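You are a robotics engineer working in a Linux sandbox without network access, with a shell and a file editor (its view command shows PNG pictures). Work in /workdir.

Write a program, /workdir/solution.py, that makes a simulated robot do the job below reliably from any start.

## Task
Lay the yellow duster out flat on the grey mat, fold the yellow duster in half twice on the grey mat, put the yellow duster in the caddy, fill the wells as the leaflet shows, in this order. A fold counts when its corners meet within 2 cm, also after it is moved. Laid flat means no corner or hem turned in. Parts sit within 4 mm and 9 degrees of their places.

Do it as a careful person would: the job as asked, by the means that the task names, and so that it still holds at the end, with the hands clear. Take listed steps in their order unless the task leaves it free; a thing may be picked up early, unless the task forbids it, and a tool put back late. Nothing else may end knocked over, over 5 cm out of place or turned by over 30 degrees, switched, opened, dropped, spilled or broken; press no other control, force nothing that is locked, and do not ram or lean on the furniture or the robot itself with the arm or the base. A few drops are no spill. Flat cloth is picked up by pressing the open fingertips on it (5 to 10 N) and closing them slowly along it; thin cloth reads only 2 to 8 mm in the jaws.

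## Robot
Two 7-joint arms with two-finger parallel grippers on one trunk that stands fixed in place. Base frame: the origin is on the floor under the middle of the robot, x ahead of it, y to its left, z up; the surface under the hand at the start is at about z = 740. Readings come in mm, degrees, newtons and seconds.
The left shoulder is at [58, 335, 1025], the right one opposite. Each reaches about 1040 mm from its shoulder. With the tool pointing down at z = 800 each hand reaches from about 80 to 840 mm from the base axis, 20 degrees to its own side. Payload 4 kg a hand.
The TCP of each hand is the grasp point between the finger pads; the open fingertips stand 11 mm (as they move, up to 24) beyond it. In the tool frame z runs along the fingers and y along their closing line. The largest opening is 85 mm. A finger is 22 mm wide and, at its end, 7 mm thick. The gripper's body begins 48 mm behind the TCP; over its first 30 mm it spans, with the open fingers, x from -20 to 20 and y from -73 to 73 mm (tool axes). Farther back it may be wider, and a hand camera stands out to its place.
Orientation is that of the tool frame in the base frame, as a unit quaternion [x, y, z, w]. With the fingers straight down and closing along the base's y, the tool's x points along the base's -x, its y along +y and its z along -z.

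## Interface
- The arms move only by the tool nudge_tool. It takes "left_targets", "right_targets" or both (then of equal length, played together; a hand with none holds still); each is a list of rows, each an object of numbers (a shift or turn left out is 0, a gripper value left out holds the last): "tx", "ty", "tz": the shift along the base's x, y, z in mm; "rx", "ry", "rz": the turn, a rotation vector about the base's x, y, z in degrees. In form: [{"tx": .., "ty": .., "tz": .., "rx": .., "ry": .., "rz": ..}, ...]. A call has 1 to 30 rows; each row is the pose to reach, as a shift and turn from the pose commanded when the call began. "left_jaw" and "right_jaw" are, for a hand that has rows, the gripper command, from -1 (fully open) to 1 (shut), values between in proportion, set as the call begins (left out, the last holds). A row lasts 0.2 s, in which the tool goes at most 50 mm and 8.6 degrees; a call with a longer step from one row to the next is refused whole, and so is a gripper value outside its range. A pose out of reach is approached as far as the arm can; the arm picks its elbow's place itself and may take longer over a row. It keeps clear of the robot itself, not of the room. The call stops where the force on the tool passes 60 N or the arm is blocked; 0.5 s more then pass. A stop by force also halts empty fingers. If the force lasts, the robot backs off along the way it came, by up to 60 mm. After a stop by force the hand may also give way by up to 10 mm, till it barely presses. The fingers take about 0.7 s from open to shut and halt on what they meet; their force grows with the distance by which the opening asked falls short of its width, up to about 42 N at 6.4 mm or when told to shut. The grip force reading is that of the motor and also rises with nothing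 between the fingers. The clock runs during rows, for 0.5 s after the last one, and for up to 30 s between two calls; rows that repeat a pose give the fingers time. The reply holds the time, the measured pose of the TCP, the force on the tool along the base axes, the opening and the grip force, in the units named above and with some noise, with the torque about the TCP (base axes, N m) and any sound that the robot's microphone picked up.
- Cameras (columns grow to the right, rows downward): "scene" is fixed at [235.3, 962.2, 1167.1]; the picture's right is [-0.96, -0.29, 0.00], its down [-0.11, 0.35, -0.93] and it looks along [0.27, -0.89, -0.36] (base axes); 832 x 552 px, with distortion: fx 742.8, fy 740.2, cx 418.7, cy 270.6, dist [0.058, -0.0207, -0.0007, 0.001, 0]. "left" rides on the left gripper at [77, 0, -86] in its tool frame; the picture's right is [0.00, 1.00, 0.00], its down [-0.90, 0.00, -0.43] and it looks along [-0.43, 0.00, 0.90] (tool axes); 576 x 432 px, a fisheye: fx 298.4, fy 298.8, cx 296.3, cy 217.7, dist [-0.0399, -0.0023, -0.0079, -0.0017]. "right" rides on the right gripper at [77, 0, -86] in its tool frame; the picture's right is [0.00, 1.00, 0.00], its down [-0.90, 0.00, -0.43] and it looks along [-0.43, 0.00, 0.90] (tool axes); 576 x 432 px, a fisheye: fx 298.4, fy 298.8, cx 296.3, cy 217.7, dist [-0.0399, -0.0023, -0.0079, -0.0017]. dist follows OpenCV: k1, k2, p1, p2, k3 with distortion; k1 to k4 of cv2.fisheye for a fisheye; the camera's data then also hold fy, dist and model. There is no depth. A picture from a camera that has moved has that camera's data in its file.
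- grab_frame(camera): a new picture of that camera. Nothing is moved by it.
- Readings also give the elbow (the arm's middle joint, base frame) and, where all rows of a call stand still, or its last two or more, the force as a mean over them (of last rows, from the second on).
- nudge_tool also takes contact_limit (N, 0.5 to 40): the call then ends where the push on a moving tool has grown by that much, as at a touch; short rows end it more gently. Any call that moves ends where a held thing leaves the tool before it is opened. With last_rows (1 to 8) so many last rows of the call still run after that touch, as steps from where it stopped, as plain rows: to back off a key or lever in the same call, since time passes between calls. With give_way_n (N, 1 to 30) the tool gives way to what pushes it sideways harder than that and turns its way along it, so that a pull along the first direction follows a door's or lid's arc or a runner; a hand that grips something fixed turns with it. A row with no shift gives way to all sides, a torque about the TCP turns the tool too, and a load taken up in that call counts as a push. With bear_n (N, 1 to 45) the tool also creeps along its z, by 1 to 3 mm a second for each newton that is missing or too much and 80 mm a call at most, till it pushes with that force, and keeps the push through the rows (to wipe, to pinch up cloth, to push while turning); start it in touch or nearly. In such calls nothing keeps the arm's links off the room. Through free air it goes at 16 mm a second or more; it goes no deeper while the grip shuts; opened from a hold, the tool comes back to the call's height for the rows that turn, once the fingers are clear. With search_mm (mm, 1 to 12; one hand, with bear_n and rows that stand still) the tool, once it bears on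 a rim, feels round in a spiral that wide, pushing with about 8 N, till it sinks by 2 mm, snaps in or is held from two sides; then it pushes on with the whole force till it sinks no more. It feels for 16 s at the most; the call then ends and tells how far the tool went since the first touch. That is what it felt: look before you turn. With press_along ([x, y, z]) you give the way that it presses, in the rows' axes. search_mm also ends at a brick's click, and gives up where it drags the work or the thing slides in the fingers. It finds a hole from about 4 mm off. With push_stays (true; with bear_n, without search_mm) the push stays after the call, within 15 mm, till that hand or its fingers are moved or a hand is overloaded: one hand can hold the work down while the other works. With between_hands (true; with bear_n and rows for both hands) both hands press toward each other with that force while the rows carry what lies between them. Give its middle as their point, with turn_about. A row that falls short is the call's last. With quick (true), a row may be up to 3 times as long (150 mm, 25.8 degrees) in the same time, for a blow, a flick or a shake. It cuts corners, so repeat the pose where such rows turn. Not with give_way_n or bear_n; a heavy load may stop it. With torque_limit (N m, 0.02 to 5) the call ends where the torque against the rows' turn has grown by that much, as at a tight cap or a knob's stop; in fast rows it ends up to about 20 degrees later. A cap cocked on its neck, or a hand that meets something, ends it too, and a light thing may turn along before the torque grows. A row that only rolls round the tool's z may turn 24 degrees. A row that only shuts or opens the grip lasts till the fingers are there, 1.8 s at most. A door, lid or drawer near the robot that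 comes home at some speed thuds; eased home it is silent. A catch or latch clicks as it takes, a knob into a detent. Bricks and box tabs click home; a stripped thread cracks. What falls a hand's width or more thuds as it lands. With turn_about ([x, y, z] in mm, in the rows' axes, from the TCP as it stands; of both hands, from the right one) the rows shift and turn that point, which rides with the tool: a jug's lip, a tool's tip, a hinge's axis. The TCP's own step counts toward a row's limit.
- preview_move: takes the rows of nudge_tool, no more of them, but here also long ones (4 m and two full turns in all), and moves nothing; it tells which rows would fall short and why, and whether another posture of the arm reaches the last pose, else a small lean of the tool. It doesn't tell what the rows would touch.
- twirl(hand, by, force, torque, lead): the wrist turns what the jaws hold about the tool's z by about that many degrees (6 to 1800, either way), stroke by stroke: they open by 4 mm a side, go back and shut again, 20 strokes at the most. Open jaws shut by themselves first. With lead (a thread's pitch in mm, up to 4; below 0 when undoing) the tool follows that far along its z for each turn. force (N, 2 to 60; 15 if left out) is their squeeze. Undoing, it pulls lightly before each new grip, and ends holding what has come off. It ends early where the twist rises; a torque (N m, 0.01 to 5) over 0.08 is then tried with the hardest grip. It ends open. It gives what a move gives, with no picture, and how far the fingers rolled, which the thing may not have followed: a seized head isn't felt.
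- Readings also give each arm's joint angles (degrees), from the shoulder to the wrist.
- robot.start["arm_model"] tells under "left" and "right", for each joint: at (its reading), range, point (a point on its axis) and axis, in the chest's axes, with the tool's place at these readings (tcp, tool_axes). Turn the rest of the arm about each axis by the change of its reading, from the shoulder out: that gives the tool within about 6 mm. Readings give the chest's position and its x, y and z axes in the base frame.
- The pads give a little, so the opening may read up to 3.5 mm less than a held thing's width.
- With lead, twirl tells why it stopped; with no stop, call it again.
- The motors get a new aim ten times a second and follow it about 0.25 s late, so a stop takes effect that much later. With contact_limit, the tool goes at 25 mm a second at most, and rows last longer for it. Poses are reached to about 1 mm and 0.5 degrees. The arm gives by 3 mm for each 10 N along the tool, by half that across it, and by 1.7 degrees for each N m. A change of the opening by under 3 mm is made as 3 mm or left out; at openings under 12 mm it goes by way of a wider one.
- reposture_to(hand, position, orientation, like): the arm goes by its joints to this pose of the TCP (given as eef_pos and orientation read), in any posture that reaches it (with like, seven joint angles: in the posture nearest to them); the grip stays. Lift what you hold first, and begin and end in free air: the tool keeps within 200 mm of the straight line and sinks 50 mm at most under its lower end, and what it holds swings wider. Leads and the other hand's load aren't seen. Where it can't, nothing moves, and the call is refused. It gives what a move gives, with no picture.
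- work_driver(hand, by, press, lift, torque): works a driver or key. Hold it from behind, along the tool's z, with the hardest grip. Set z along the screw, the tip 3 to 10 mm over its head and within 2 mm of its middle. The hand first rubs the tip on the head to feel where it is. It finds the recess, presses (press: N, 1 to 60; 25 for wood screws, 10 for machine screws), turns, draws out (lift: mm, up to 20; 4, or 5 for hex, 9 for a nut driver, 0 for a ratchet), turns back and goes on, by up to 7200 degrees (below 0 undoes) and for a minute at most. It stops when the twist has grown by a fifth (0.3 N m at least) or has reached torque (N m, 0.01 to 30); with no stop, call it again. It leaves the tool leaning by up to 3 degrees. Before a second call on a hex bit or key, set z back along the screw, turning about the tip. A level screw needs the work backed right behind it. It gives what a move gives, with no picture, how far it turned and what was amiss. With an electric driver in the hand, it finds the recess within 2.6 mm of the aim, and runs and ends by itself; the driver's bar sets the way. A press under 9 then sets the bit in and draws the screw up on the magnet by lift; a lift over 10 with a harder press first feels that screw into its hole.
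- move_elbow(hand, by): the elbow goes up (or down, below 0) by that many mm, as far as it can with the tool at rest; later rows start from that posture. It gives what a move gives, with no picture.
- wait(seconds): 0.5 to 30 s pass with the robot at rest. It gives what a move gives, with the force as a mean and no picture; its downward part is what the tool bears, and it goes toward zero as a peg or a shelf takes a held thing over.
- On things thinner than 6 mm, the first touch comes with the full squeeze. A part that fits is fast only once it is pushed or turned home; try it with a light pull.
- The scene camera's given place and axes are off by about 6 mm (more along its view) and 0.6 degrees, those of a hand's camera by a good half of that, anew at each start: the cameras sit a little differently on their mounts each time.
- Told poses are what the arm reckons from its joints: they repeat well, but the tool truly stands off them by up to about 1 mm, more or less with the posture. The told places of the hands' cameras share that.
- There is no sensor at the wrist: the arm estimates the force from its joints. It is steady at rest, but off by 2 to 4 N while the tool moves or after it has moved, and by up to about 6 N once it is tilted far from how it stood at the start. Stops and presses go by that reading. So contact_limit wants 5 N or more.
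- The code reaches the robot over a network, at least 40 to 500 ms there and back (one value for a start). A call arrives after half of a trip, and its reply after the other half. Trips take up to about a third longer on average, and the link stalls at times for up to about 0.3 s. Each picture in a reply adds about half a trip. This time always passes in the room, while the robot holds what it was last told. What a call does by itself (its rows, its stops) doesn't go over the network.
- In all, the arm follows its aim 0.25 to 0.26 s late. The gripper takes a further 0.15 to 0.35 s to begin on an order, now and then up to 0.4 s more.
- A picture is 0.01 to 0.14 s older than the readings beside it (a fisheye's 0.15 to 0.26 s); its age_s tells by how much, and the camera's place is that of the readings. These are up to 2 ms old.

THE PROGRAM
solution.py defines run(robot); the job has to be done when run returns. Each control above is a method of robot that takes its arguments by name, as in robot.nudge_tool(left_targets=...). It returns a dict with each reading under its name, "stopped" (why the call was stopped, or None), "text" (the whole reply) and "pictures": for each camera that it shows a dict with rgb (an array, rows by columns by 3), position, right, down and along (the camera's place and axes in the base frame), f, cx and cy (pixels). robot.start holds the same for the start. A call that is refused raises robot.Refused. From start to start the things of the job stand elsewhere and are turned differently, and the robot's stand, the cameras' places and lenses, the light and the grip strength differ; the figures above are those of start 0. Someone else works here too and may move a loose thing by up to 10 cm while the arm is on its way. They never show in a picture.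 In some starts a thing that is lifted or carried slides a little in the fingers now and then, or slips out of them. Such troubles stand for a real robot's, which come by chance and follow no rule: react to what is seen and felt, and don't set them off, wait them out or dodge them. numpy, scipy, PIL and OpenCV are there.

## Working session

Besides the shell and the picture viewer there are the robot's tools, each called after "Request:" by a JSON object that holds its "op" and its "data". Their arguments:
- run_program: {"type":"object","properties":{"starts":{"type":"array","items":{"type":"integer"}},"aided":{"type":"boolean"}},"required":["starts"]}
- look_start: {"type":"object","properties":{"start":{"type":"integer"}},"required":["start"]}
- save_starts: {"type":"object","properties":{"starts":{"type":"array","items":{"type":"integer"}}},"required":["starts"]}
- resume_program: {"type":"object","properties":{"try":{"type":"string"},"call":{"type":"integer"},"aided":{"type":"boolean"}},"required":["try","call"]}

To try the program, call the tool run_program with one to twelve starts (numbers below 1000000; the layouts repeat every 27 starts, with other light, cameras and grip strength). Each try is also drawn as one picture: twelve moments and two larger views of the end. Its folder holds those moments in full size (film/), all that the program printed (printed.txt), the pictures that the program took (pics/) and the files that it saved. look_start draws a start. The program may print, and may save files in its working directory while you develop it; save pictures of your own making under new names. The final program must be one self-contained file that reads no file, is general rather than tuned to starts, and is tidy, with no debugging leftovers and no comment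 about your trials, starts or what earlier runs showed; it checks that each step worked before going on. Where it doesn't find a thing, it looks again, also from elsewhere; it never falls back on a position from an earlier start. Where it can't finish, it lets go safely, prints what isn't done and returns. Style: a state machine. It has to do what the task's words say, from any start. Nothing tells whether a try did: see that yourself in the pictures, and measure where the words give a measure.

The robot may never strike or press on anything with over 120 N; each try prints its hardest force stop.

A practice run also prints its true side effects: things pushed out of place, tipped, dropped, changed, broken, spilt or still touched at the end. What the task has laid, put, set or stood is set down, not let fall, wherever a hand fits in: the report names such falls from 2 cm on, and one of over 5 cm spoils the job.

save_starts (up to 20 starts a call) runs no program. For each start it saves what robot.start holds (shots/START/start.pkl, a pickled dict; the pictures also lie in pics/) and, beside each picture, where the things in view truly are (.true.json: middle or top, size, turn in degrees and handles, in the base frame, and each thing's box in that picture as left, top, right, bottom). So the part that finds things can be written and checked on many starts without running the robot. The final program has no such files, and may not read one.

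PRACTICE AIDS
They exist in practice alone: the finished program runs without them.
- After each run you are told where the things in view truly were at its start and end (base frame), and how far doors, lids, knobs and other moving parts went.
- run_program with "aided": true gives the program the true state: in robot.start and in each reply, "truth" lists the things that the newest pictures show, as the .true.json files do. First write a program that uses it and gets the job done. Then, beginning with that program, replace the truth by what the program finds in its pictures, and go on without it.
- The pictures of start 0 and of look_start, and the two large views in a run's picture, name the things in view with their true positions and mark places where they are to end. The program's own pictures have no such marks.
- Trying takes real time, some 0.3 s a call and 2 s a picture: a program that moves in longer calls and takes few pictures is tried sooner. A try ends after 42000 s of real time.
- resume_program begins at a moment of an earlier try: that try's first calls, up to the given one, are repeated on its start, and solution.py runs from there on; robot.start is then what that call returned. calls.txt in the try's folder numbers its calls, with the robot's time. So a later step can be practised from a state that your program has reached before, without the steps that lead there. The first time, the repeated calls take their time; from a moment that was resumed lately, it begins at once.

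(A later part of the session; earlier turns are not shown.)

View /workdir/v/a.png

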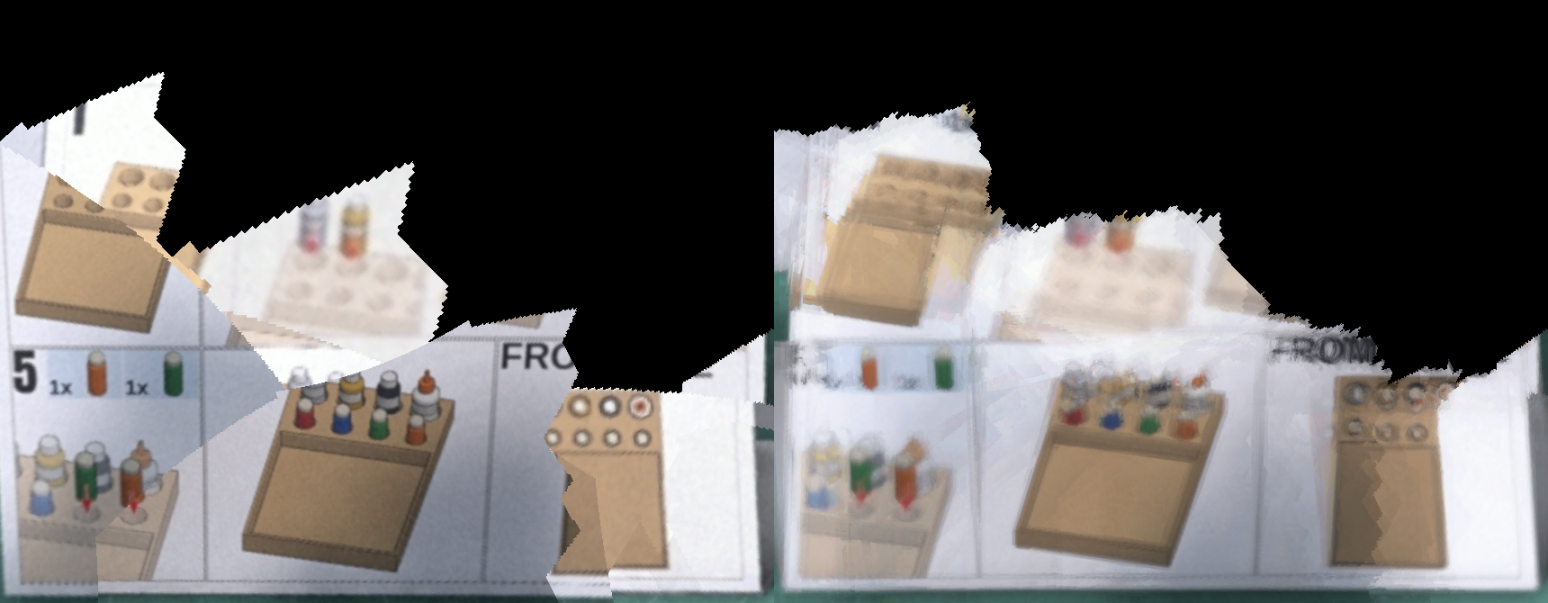

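```bash
cd /workdir; ls; wc -l src/*.py dev/*.py; cat build.py
```

```text
__pycache__
build.py
crop.py
dev
devlib.py
lg.sh
lib.py
mont.py
pics
pics.py
pr.sh
runs
shots
solution.py
src
st.sh
start0
sv.py
tr.sh
tr2.sh
truth.py
v
   91 src/a_geometry.py
  325 src/b_robot.py
  127 src/c_mat.py
   67 src/d_duster.py
  419 src/h_cloth.py
   44 src/y_job.py
    5 dev/_c.py
   18 dev/_leaf.py
   14 dev/_rim.py
   19 dev/_smoke.py
   27 dev/_v.py
    1 dev/flat.py
   18 dev/lay.py
   44 dev/log.py
   27 dev/mock.py
   11 dev/resume.py
    1 dev/starts.py
   36 dev/survey.py
    9 dev/t1.py
    9 dev/var.py
 1312 total
"""python build.py [devfile ...]  -> solution.py (src/[a-y]_*.py, then dev files)"""
import glob,sys
parts=[open(f).read().strip('\n') for f in sorted(glob.glob('/workdir/src/[a-y]_*.py'))]
open('/workdir/lib.py','w').write('\n\n\n'.join(parts)+'\n')
parts+=[open(f).read().strip('\n') for f in sys.argv[1:]]
open('/workdir/solution.py','w').write('\n\n\n'.join(parts)+'\n')
```

```bash
cd /workdir; cat src/a_geometry.py src/b_robot.py
```

```text
"""Lay out and fold the duster, put it in the caddy, then fill the caddy's wells.

Units are mm, degrees and newtons, in the robot's base frame unless a Frame is named.
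A pose is a pair: the place of the TCP and the tool's rotation matrix.
"""
import itertools
import time
from dataclasses import dataclass

import cv2
import numpy as np
from scipy.ndimage import gaussian_filter1d
from scipy.optimize import least_squares
from scipy.spatial.transform import Rotation

LEFT, RIGHT = HANDS = ("left", "right")
OTHER = {LEFT: RIGHT, RIGHT: LEFT}
UP = np.array([0.0, 0.0, 1.0])
FINGERS_DOWN = np.diag([-1.0, 1.0, -1.0])
TABLE_Z = 740.0


class Setback(Exception):
    """A step did not have the result it should have."""


# ---------------------------------------------------------------- geometry

def norm(v):
    return np.linalg.norm(v, axis=-1)


def unit(v):
    v = np.asarray(v, float)
    return v / np.maximum(norm(v), 1e-9)[..., None]


def level(v):
    return np.asarray(v, float) * [1, 1, 0]


def wrap(angle, low=-180.0):
    return (angle - low) % 360 + low


def heading(v):
    return np.degrees(np.arctan2(v[1], v[0]))


def toward(angle):
    return np.array([np.cos(np.radians(angle)), np.sin(np.radians(angle)), 0.0])


def turn(rotvec):
    """Rotation matrix of a rotation vector in degrees."""
    return cv2.Rodrigues(np.radians(np.asarray(rotvec, float)))[0]


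def rotvec(matrix):
    return Rotation.from_matrix(matrix).as_rotvec(degrees=True)


def attitude(yaw, lean=(0.0, 0.0, 0.0)):
    """Tool rotation: yaw about the vertical, then the fingers lean along a level vector of degrees."""
    return turn(np.cross(lean, UP)) @ turn(UP * yaw) @ FINGERS_DOWN


def yaw_and_lean(tool):
    lean = unit(level(tool[:, 2])) * np.degrees(np.arccos(np.clip(-tool[2, 2], -1, 1)))
    return heading(-(turn(np.cross(UP, lean)) @ tool)[:, 0]), lean


class Frame:
    """A level frame on the table."""

    def __init__(self, origin, yaw):
        self.origin, self.yaw = np.array(origin, float), float(yaw)
        self.ex, self.ey = toward(yaw), toward(yaw + 90)
        self.axes = np.array([self.ex, self.ey, UP])

    def at(self, x, y, z=0.0):
        return self.origin + x * self.ex + y * self.ey + z * UP

    def world(self, points):
        return self.origin + np.asarray(points, float) @ self.axes

    def local(self, points):
        return (np.asarray(points, float) - self.origin) @ self.axes.T

    def tool(self, yaw, lean_x=0.0, lean_y=0.0):
        return attitude(self.yaw + yaw, lean_x * self.ex + lean_y * self.ey)
# ---------------------------------------------------------------- gripper and cameras

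CAMERA_AT = np.array([77.0, 0.0, -86.0])
CAMERA_AXES = turn([0, -25.5, 0]) @ turn([0, 0, 90])
CLEAR_SIGHT = np.array([-0.26, 0.0, 0.966])
TABLE_TINT = np.array([-0.41, -0.05])


def tip_length(opening):
    """How far the fingertips stand beyond the TCP."""
    return np.interp(opening, [0, 25, 35, 45, 60, 85], [24.2, 24, 23.1, 22, 18.8, 11])


def tips_on(point, tool, opening):
    """The pose that has the fingertips' lowest edge at the point."""
    return point - tool[:, 2] * tip_length(opening) + tool[:, 0] * np.clip(8 * tool[2, 0], -1, 1) * 11, tool


def tips_at(point, tool, opening=0.0):
    """The pose that has the middle between the fingertips at the point."""
    return point - tool[:, 2] * tip_length(opening), tool


def finger_boxes(opening):
    """The fingers, their links and the palm as boxes in the tool frame: lowest and highest corner."""
    pad, tip = opening / 2, tip_length(opening)
    side = np.array([[[-11, pad, tip - 9], [11, pad + 7, tip]],
                     [[-11, pad, tip - 37], [11, pad + 14, tip - 9]],
                     [[-20, min(pad, 22), -48], [20, pad + 13, tip - 36]],
                     [[-14, pad, -48], [14, min(pad + 36, 73), tip - 36]],
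                     [[-14, pad, -48], [14, min(pad + 54, 73), tip - 54]]])
    return np.concatenate([side, side * [1, -1, 1], [[[-20, -73, -92], [20, 73, -48]]]])


class Camera:
    """What has been learnt about a hand's camera: its mount error and its colour cast."""

    def __init__(self):
        self.mount, self.gains = np.zeros(6), np.ones(3, np.float32)

    def balance(self, views):
        """Set the gains so that the table, the greenest wide thing in view, gets its proper tint."""
        tints = np.concatenate([view.tint[view.clear & (view.rgb[..., 1] > 60)][::7] for view in views])
        green = np.array([np.percentile(tints[:, 0], 6), TABLE_TINT[1]])
        for radius in (0.2, 0.12, 0.08, 0.08):
            green = np.median(tints[norm(tints - green) < radius], axis=0)
        self.gains[::2] *= np.exp(TABLE_TINT - green)
        for view in views:
            view.develop()


class View:
    """A picture of a hand's camera, with the pose and the opening of that hand."""

    def __init__(self, picture, camera, pose, opening):
        self.raw, self.camera, self.opening = picture["rgb"], camera, opening
        self.focal = np.array([picture["f"], picture["fy"]])
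        self.centre = np.array([picture["cx"], picture["cy"]])
        self.dist = np.array(picture["dist"], float)
        u, _, vt = np.linalg.svd(np.array([picture[k] for k in ("right", "down", "along")]).T + pose[1] @ CAMERA_AXES / 2)
        self.told_place, self.told_axes = (picture["position"] + pose[0] + pose[1] @ CAMERA_AT) / 2, u @ vt
        tool = self.told_axes @ CAMERA_AXES.T
        self.pose = self.told_place - tool @ CAMERA_AT, tool
        self.develop()

    def develop(self):
        """Balanced colours, their tint (logs of red and blue over green) and the pixels clear of the hand."""
        self.rgb = (np.float32(self.raw) + 8) * self.camera.gains - 8
        logs = np.log(cv2.GaussianBlur(self.rgb, (0, 0), 0.8) + 8)
        self.tint = logs[..., ::2] - logs[..., 1:2]
        hidden = np.full(self.rgb.shape[:2], 1, np.uint8)
        cv2.circle(hidden, tuple(int(v) for v in self.centre), int(self.focal[0] * 0.97), 0, -1)
        for box in finger_boxes(self.opening):
            corners = self.pose[0] + np.array(list(itertools.product(*box.T))) @ self.pose[1].T
            cv2.fillConvexPoly(hidden, cv2.convexHull(np.int32(self.project(corners))), 1)
        hidden[:2] = hidden[-2:] = 1
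        self.clear = cv2.dilate(hidden, np.ones((7, 7), np.uint8)) == 0

    def placed(self, mount=None):
        mount = self.camera.mount if mount is None else mount
        return self.told_place + self.told_axes @ mount[:3], self.told_axes @ turn(mount[3:])

    def bent(self, angle):
        k, a2 = self.dist, angle * angle
        return angle * (1 + a2 * (k[0] + a2 * (k[1] + a2 * (k[2] + a2 * k[3]))))

    def project(self, points):
        place, axes = self.placed()
        q = (np.asarray(points, float) - place) @ axes
        radius = np.hypot(q[..., 0], q[..., 1]) + 1e-9
        angle = np.arctan2(radius, q[..., 2])
        spread = np.where(angle < 1.25, self.bent(angle), angle) / radius
        return q[..., :2] * spread[..., None] * self.focal + self.centre

    def rays(self, pixels, mount=None):
        q = (np.asarray(pixels, float) - self.centre) / self.focal
        radius = norm(q) + 1e-9
        angle = radius.copy()
        for _ in range(6):
            angle += radius - self.bent(angle)
        place, axes = self.placed(mount)
        rays = np.concatenate([q * (np.sin(angle) / radius)[..., None], np.cos(angle)[..., None]], -1)
        return place, rays @ axes.T

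    def ground(self, pixels, z, mount=None):
        """Where the pixels' rays meet the level z."""
        place, rays = self.rays(pixels, mount)
        return place + rays * ((z - place[2]) / np.minimum(rays[..., 2], -1e-3))[..., None]

    def sample(self, points, *images):
        """For each image its values at the pixels of the points; zero outside the picture."""
        pixels = np.float32(self.project(points))
        grid = pixels.reshape(len(pixels), -1, 2)
        return [cv2.remap(np.float32(image), grid, None, cv2.INTER_LINEAR).reshape(pixels.shape[:-1] + image.shape[2:])
                for image in images]


# ---------------------------------------------------------------- arms

TRAVEL_Z = TABLE_Z + 140


class Arm:
    """Closed-form joint angles of an arm, to judge reach and to choose a posture."""

    def __init__(self, start, hand):
        model = start["arm_model"][hand]
        points, axes = np.array(model["point"], float), unit(model["axis"])
        tcp, self.tool = np.array(model["tcp"], float), np.array(model["tool_axes"], float).T
        for i in range(6, -1, -1):
            back = turn(-axes[i] * model["at"][i])
            points[i:], tcp = (points[i:] - points[i]) @ back.T + points[i], back @ (tcp - points[i]) + points[i]
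            axes[i:], self.tool = axes[i:] @ back.T, back @ self.tool
        self.signs, self.ranges = np.sign(axes.sum(1)), np.array(model["range"], float)
        self.shoulder = points[1] + start["chest position"]
        self.upper, self.fore, self.hand = np.diff([*points[1::2, 2], tcp[2]])

    def reach(self, pose):
        """From the shoulder to the wrist."""
        return pose[0] - self.hand * pose[1][:, 2] - self.shoulder

    def limbs(self, pose):
        """The upper arm, the forearm and the hand as vectors, with the elbow up."""
        reach = self.reach(pose)
        way, span = unit(reach), np.clip(norm(reach), 150, self.upper + self.fore - 0.1)
        along = (self.upper ** 2 + span ** 2 - self.fore ** 2) / (2 * span)
        upper = way * along + unit(UP - way * way[2]) * np.sqrt(self.upper ** 2 - along ** 2)
        return np.array([upper, way * span - upper, pose[1][:, 2] * self.hand])

    def spine(self, pose):
        """Points along the arm's middle, down to the gripper."""
        return self.shoulder + np.cumsum(np.repeat(self.limbs(pose) / 12, 12, axis=0), axis=0)[:-6]

    def joints(self, pose):
        angles, frame = [], np.eye(3)
        for limb in self.limbs(pose):
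            x, y, z = frame.T @ unit(limb)
            swing, bend = np.degrees([np.arctan2(y, x), np.arccos(np.clip(z, -1, 1))])
            if len(angles) == 4 and abs(swing) > 90:
                swing, bend = wrap(swing + 180), -bend
            frame = frame @ turn(UP * swing) @ turn([0, bend, 0])
            angles += [swing, bend]
        return np.array(angles + [heading((frame.T @ pose[1] @ self.tool.T)[:, 0])]) * self.signs

    def slack(self, pose):
        """Degrees left to the nearest limit; a stretched arm counts as one."""
        joints = self.joints(pose)
        return min(np.min(joints - self.ranges[:, 0]), np.min(self.ranges[:, 1] - joints), joints[3] - 20)

    def wound_yaw(self, pose, joints=None):
        """The pose's yaw, counted on through whole turns as the wrist has to make them."""
        cut = heading(self.reach(pose))
        if joints is not None:
            angles = np.array(joints) * self.signs
            cut -= angles[6] + angles[4] * np.cos(np.radians(angles[5]))
        return wrap(yaw_and_lean(pose[1])[0], cut)


class Rig:
    """The robot, with its latest readings and moves given as poses."""

    def __init__(self, robot):
        self.robot, self.reading = robot, robot.start
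        self.arms = {hand: Arm(robot.start, hand) for hand in HANDS}
        self.cameras = {hand: Camera() for hand in HANDS}

    def call(self, control, **arguments):
        try:
            self.reading = getattr(self.robot, control)(**arguments)
        except self.robot.Refused as refusal:
            raise Setback(f"{control} was refused: {refusal}") from None
        return self.reading["stopped"]

    def pose(self, hand):
        return (np.array(self.reading[hand + "_eef_pos"], float),
                Rotation.from_quat(self.reading[hand + "_orientation"]).as_matrix())

    def opening(self, hand):
        return self.reading[hand + "_width"]

    def squeeze(self, hand):
        return self.reading[hand + "_grip_force"]

    def force(self, hand):
        return np.array(self.reading[hand + "_wrist_force"], float)

    def view(self, hand, picture):
        return View(picture, self.cameras[hand], self.pose(hand), self.opening(hand))

    def look(self, hand):
        time.sleep(0.4)
        return self.view(hand, self.robot.grab_frame(camera=hand)["pictures"][hand])

    def rows(self, hand, path):
        place, tool = self.pose(hand)
        rows, last = [], np.zeros(3)
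        for point, rotation in path:
            spin = rotvec(rotation @ tool.T)
            last = spin - 360 * unit(spin) if norm(spin) > 90 and spin @ last < 0 else spin
            rows.append(dict(zip(("tx", "ty", "tz", "rx", "ry", "rz"), map(float, [*(point - place), *last]))))
        return rows

    def nudge(self, rows, jaws=None, **options):
        options.update({hand + "_targets": rows[hand] for hand in rows})
        options.update({hand + "_jaw": float(np.clip(1 - opening / 42.5, -1, 1)) for hand, opening in (jaws or {}).items()})
        return self.call("nudge_tool", **options)

    def hold(self, hands, jaws=None, rows=1, **options):
        return self.nudge({hand: [{"tz": 0.0}] * rows for hand in hands}, jaws, **options)

    def paths(self, goals, step, swing, unwind):
        """Poses in small steps through each hand's goals, all hands reaching theirs together."""
        def state(hand, pose, last_yaw):
            yaw, lean = yaw_and_lean(pose[1])
            return np.r_[pose[0], lean, self.arms[hand].wound_yaw(pose) if unwind else wrap(yaw, last_yaw - 180)]

        goals = {hand: goal if isinstance(goal, list) else [goal] for hand, goal in goals.items()}
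        now, paths = {}, {hand: [] for hand in goals}
        for hand in goals:
            now[hand] = state(hand, self.pose(hand), 0)
            now[hand][6] = self.arms[hand].wound_yaw(self.pose(hand), self.reading[hand + "_joint angles"])
        for leg in zip(*goals.values()):
            ways = {hand: state(hand, pose, now[hand][6]) - now[hand] for hand, pose in zip(goals, leg)}
            count = int(max(max(norm(way[:3]) / step, norm(way[3:]) / swing) for way in ways.values())) + 1
            for hand, way in ways.items():
                states = [now[hand] + way * (k + 1) / count for k in range(count)]
                paths[hand] += [(s[:3], attitude(s[6], s[3:6])) for s in states]
                now[hand] = states[-1]
        return paths

    def miss(self, hand, pose):
        place, tool = self.pose(hand)
        return max(norm(place - pose[0]), 2 * norm(rotvec(tool @ pose[1].T)))

    def move(self, goals, jaws=None, step=40.0, swing=7.5, unwind=False, **options):
        """Move through the goals. Returns why the robot stopped, if it did."""
        paths = self.paths(goals, step, swing, unwind)
        for first in range(0, len(next(iter(paths.values()))), 30):
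            parts = {hand: path[first:first + 30] for hand, path in paths.items()}
            stopped = self.nudge({hand: self.rows(hand, part) for hand, part in parts.items()}, jaws, **options)
            if stopped:
                return stopped
            jaws = None
            if "bear_n" not in options and any(self.miss(hand, part[-1]) > 4 for hand, part in parts.items()):
                rest = self.paths({hand: part[-1] for hand, part in parts.items()}, step, swing, False)
                stopped = self.nudge({hand: self.rows(hand, path[:30]) for hand, path in rest.items()}, **options)
                if stopped or any(self.miss(hand, part[-1]) > 8 for hand, part in parts.items()):
                    return stopped or "out of reach"
        return None

    def shift(self, shifts, **options):
        return self.move({hand: (self.pose(hand)[0] + by, self.pose(hand)[1]) for hand, by in shifts.items()}, **options)

    def repose(self, hand, pose):
        """Go to the pose by the joints, into the posture with the elbow up."""
        return self.call("reposture_to", hand=hand, position=pose[0].tolist(), like=self.arms[hand].joints(pose).tolist(),
                         orientation=Rotation.from_matrix(pose[1]).as_quat().tolist())

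    def go(self, goals, **options):
        stopped = self.move(goals, **options)
        if stopped:
            raise Setback(f"a move was stopped: {stopped}")

    def fly(self, goals, jaws=None, height=TRAVEL_Z):
        """Go to the goals through free air: up, across and down."""
        def raised(pose):
            return np.r_[pose[0][:2], max(pose[0][2], height)], pose[1]

        legs = {hand: [raised(self.pose(hand)), raised(goal), goal] for hand, goal in goals.items()}
        if self.move(legs, jaws, step=45, swing=8, unwind=True):
            for hand, goal in goals.items():
                if self.miss(hand, goal) > 8:
                    self.move({hand: raised(self.pose(hand))})
                    self.repose(hand, raised(goal))
            self.go(goals, jaws=jaws)

    def room(self, hand, pose, other=None):
        """The arm's slack at the pose. Nearness to the other arm, if its pose is given, counts as a limit."""
        slack = self.arms[hand].slack(pose)
        if other is None:
            return slack
        gap = norm(self.arms[hand].spine(pose)[:, None] - self.arms[OTHER[hand]].spine(other)).min()
        return min(slack, (gap - 100) / 3)

    def roomy(self, hand, choices, poses_of, slack=4.0, other=None):
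        """The first choice whose poses leave the arm that much room, else the one that leaves most."""
        def least(choice):
            return min(self.room(hand, pose, other) for pose in poses_of(choice))

        for choice in choices:
            if least(choice) >= slack:
                return choice
        return max(choices, key=least)

    def viewpoint(self, hand, target, yaw, distance, lean=(0.0, 0.0, 0.0)):
        """A pose in easy reach from which the camera has the target clear of the fingers."""
        outward = unit(level(target - self.arms[hand].shoulder))
        tools = [attitude(yaw + twist, lean + extra * outward) for extra, twist in
                 sorted(itertools.product(range(-20, 50, 5), range(-45, 46, 15)), key=lambda o: 3 * abs(o[0]) + abs(o[1]))]
        poses = [(target - tool @ (distance * CLEAR_SIGHT + CAMERA_AT), tool) for tool in tools]
        return self.roomy(hand, poses, lambda pose: [pose], 15)

    def look_at(self, hand, target, yaw, distance, lean=(0.0, 0.0, 0.0)):
        self.fly({hand: self.viewpoint(hand, target, yaw, distance, lean)})
        return self.look(hand)
```

```bash
cd /workdir; cat src/c_mat.py src/d_duster.py src/y_job.py
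```

```text
# ---------------------------------------------------------------- seeing the mat

MAT_HALF, MAT_SEEN_HALF, MAT_Z = 180.0, 179.3, TABLE_Z + 4
SIDES = np.array([[1.0, 0, 0], [0, 1, 0], [-1, 0, 0], [0, -1, 0]])


def is_table(tint):
    return (tint[..., 0] < -0.27) & (np.abs(tint[..., 1] + 0.05) < 0.14)


def is_mat(tint):
    return (np.abs(tint[..., 0] + 0.05) < 0.11) & (tint[..., 1] > 0.03)


def is_yellow(tint):
    return (tint[..., 1] < -0.33) & (np.abs(tint[..., 0] - 0.15) < 0.2)


def grid(frame, xs, ys, z=0.0):
    return frame.world(np.stack(np.meshgrid(xs, ys, [z], indexing="ij"), -1)[:, :, 0])


def find_edges(view, points, normals, inside, outside, reach):
    """Search along the normals for a change from one tint to another.

    Returns which points have such an edge, and the pixels of these edges.
    """
    steps = np.arange(-reach - 6, reach + 6.1, 0.5)
    rgb, tint, clear = view.sample(points[:, None] + normals[:, None] * steps[:, None], view.rgb, view.tint, view.clear)
    inner, outer = inside(tint) & (clear > 0.99), outside(tint) & (clear > 0.99)
    found, places = np.zeros(len(points), bool), []
    for i in range(len(points)):
        match = np.convolve(inner[i], np.r_[np.zeros(17), np.ones(8)], "valid") * np.convolve(outer[i], np.r_[np.ones(8), np.zeros(17)], "valid")
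        if match.max() < 56:
            continue
        best = np.flatnonzero(match == match.max())
        k = int(np.median(best[np.abs(best - best[np.abs(best - len(match) / 2).argmin()]) < 12])) + 12
        before, after = rgb[i, k - 12:k - 7].mean(0), rgb[i, k + 8:k + 13].mean(0)
        share = (rgb[i, k - 7:k + 8] - after) @ (before - after) / max((before - after) @ (before - after), 1.0)
        found[i] = True
        places.append(points[i] + normals[i] * (steps[k - 7] - 0.25 + 0.5 * np.clip(share, -0.15, 1.15).sum()))
    return found, view.project(np.reshape(places, (-1, 3)))


def guess_mat(views):
    """The best place for a grey square with green table around it, or None."""
    best, cell = (0.45, None), 5.0
    xs, ys = np.arange(100, 1000, cell), np.arange(-600, 500, cell)
    for yaw in range(-44, 45, 4):
        frame = Frame([0, 0, MAT_Z], yaw)
        grey, green = np.zeros((2, len(xs), len(ys)), np.float32)
        for view in views:
            tint, clear = view.sample(grid(frame, xs, ys), view.tint, view.clear)
            grey, green = np.maximum(grey, is_mat(tint) * clear), np.maximum(green, is_table(tint) * clear)
        size = int(2 * MAT_HALF / cell) + 1
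        inner, outer = ((size + k, size + k) for k in (-2, 6))
        ring = cv2.boxFilter(green, -1, outer, normalize=False) - cv2.boxFilter(green, -1, (size, size), normalize=False)
        score = (cv2.blur(grey - 3 * green, inner) + 2 * ring / (outer[0] ** 2 - size ** 2)) / 3
        i, j = np.unravel_index(score.argmax(), score.shape)
        if score[i, j] > best[0]:
            best = score[i, j], Frame(frame.at(xs[i], ys[j]), yaw)
    return best[1]


def mat_edges(view, mat, reach):
    """The mat's outline in the view: pixels, their height, and the outward direction in the mat's frame."""
    along = np.linspace(-165, 165, 23)
    sides = np.repeat(SIDES, len(along), 0)
    points = sides * MAT_HALF + np.cross(UP, sides) * np.tile(along, 4)[:, None]
    points[sides @ mat.local(view.placed()[0]) > MAT_HALF, 2] = TABLE_Z - MAT_Z
    found, pixels = find_edges(view, mat.world(points), sides @ mat.axes, is_mat, is_table, reach)
    return pixels, points[found, 2] + MAT_Z, sides[found]


def pad_edges(view):
    """The borders of the open fingers' dark pads: pixels, and for each a point, the way and the inward side in the tool frame."""
    lines = [([x, y, z], UP, [-np.sign(x), 0, 0]) for x in (13.5, -10.2) for y in (-42.25, 42.25) for z in range(4, -21, -6)]
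    lines += [([x, y, 10.2], SIDES[0], -UP) for x in range(-4, 9, 3) for y in (-42.25, 42.25)]
    points, ways, inward = (np.array(part, float) for part in zip(*lines))
    pixels, ahead, within = (view.project(view.pose[0] + (points + by) @ view.pose[1].T) for by in (0, ways, inward))
    along = unit(ahead - pixels)
    across = along[:, ::-1] * [1, -1]
    across *= np.sign(((pixels - within) * across).sum(1))[:, None]
    steps, grey = np.arange(-9, 9.1, 0.25), view.rgb.mean(2)
    profiles = sum(cv2.remap(grey, np.float32((pixels + k * along)[:, None] + across[:, None] * steps[:, None]), None, cv2.INTER_LINEAR)
                   for k in range(-3, 4)) / 7
    slope = gaussian_filter1d(profiles, 3, axis=1, order=1)
    peaks = (slope[:, 1:-1] > np.maximum(slope[:, :-2], 1.0)) & (slope[:, 1:-1] >= slope[:, 2:])
    pixels += across * steps[peaks.argmax(1) + 1, None]
    return [part[peaks.any(1)] for part in (pixels, points, ways, inward)]


def pad_gaps(view, edges, mount):
    pixels, points, ways, inward = edges
    place, rays = view.rays(pixels, mount)
    normals = unit(np.cross(rays @ view.pose[1], ways))
    return ((points - (place - view.pose[0]) @ view.pose[1]) * normals).sum(1) * np.sign((normals * inward).sum(1))


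def robust(gaps):
    """Residuals in which outliers count for little."""
    return gaps / (1 + gaps ** 2) ** 0.4


def fit_mat(views, mat, cameras=()):
    """Fit the mat's frame to its outline in the views; with it the given cameras' mounts, from views with open fingers."""
    spread = np.tile([2.5, 2.5, 4.0, 0.25, 0.25, 0.25], len(cameras))
    for reach, with_pads in ((16, False), (5, True)):
        edges = [mat_edges(view, mat, reach) for view in views]
        pads = [(view, pad_edges(view)) for view in views if with_pads and view.camera in cameras]
        counts = (np.concatenate([edge[2] for edge in edges]) @ SIDES.T > 0.5).sum(0)
        if min(counts[0] + counts[2], counts[1] + counts[3]) < 6:
            raise Setback("the mat's edges are not in view")

        def misfit(x):
            frame, mounts = Frame([x[0], x[1], MAT_Z], x[2]), dict(zip(cameras, x[3:].reshape(-1, 6)))
            gaps = [3 * pad_gaps(view, pad, mounts[view.camera]) for view, pad in pads]
            for view, (pixels, z, sides) in zip(views, edges):
                points = view.ground(pixels, z, mounts.get(view.camera))
                gaps.append(((frame.local(points) * sides).sum(1) - MAT_SEEN_HALF) * 400 / norm(points - view.told_place))
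            return np.r_[robust(np.concatenate(gaps)), x[3:] / spread]

        x = least_squares(misfit, np.concatenate([mat.origin[:2], [mat.yaw]] + [camera.mount for camera in cameras])).x
        mat = Frame([x[0], x[1], MAT_Z], x[2])
        for camera, mount in zip(cameras, x[3:].reshape(-1, 6)):
            camera.mount = mount
    return mat
# ---------------------------------------------------------------- seeing the duster

DUSTER = 302.0


class Patch:
    """The largest yellow patch on a level of a frame, seen from above. Its points are in that frame."""

    def __init__(self, views, frame, xs, ys, z=1.0):
        xs, ys = np.arange(*xs, 1.0), np.arange(*ys, 1.0)
        cells = grid(frame, xs, ys, z)
        yellow, known = np.zeros((2, len(xs), len(ys)), bool)
        for view in views:
            tint, clear = view.sample(cells, view.tint, view.clear)
            yellow |= is_yellow(tint) & (clear > 0.99) & ~known
            known |= clear > 0.99
        known[[0, -1]] = known[:, [0, -1]] = False
        solid = cv2.morphologyEx(np.uint8(yellow), cv2.MORPH_OPEN, np.ones((3, 3), np.uint8))
        contours = cv2.findContours(solid, cv2.RETR_EXTERNAL, cv2.CHAIN_APPROX_NONE)[0]
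        contour = max(contours, key=cv2.contourArea, default=None)
        if contour is None or cv2.contourArea(contour) < 1500:
            raise Setback("the duster is not in view")
        j, i = contour[:, 0].T
        self.frame, self.area = frame, cv2.contourArea(contour)
        self.outline = np.c_[xs[i], ys[j], np.full(len(i), z)]
        self.is_edge = cv2.erode(np.uint8(known), np.ones((5, 5), np.uint8))[i, j] > 0
        self.edge = self.outline[self.is_edge]
        centre, size, angle = cv2.minAreaRect(np.float32(self.outline[:, :2]))
        self.centre, self.yaw = np.array([*centre, z]), wrap(2 * 2 * angle) / 4
        self.size = np.ptp(self.outline @ toward(self.yaw)), np.ptp(self.outline @ toward(self.yaw + 90))

    def corner(self, angle):
        """The corner that points toward the angle, or None where it is hidden."""
        way = toward(angle)
        tip = (self.outline @ way).argmax()
        if not self.is_edge[norm(self.outline - self.outline[tip]) < 6].all():
            return None
        return self.outline[tip] + 1.5 * way

    def corners(self, yaw=None):
        """Far right, far left, near left and near right."""
        yaw = self.yaw if yaw is None else yaw
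        return [self.corner(yaw + angle) for angle in (-45, 45, 135, 225)]

    def extent(self, angle, low, high):
        """How far the edge lies toward the angle, in the band from low to high across it."""
        along, across = self.outline @ toward(angle), self.outline @ np.abs(toward(angle + 90))
        ends = []
        for middle in np.arange(low, high + 1, 2.0):
            band = np.flatnonzero(np.abs(across - middle) < 1)
            if len(band) and self.is_edge[band[along[band].argmax()]]:
                ends.append(along[band].max() + 0.5)
        if len(ends) < 3:
            raise Setback("an edge of the duster is hidden")
        return float(np.median(ends))

    def span(self, angle, low, high):
        return self.extent(angle, low, high) + self.extent(angle + 180, low, high)

    def hollows(self, corners):
        """For the side after each corner, how far the outline falls back behind the line to the next corner."""
        depths = []
        for first, second in zip(corners, np.roll(corners, -1, 0)):
            x, y, _ = Frame(first, heading(second - first)).local(self.edge).T
            beside = (x > 20) & (x < norm(second - first) - 20) & (y < np.minimum(x, norm(second - first) - x))
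            depths.append(np.percentile(y[beside], 95) if beside.any() else 0.0)
        return np.array(depths)
# ---------------------------------------------------------------- the state machine

class Job(DusterSteps):
    """Each state is a method that returns the next one."""

    def __init__(self, robot):
        self.rig = ClothHands(robot)
        self.first_views = {hand: self.rig.view(hand, robot.start["pictures"][hand]) for hand in HANDS}
        self.mat = self.duster = self.bay = None
        self.stretches = 0

    def survey(self):
        """Find the mat, and calibrate both hands' cameras on it."""
        rig, views = self.rig, list(self.first_views.values())
        for view in views:
            view.camera.balance([view])
        self.mat = guess_mat(views)
        if self.mat is None:
            raise Setback("the mat was not found")
        rig.repose(LEFT, rig.viewpoint(LEFT, self.mat.at(0, 330), 130, 330))
        rig.repose(RIGHT, rig.viewpoint(RIGHT, self.mat.origin, 150, 380))
        views += [rig.look(RIGHT), rig.look_at(RIGHT, self.mat.at(0, -30), 310, 350)]
        self.park(RIGHT)
        views += [rig.look_at(LEFT, self.mat.origin, yaw, distance) for yaw, distance in ((230, 380), (60, 340))]
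        for camera in rig.cameras.values():
            camera.balance([view for view in views if view.camera is camera])
        self.mat = fit_mat(views, self.mat, list(rig.cameras.values()))
        self.park(LEFT)
        return self.find_duster

    def run(self):
        state = self.survey
        for _ in range(24):
            if not state:
                return
            try:
                state = state()
            except Setback as setback:
                print(f"{state.__name__}: {setback}")
                return


def run(robot):
    Job(robot).run()
```

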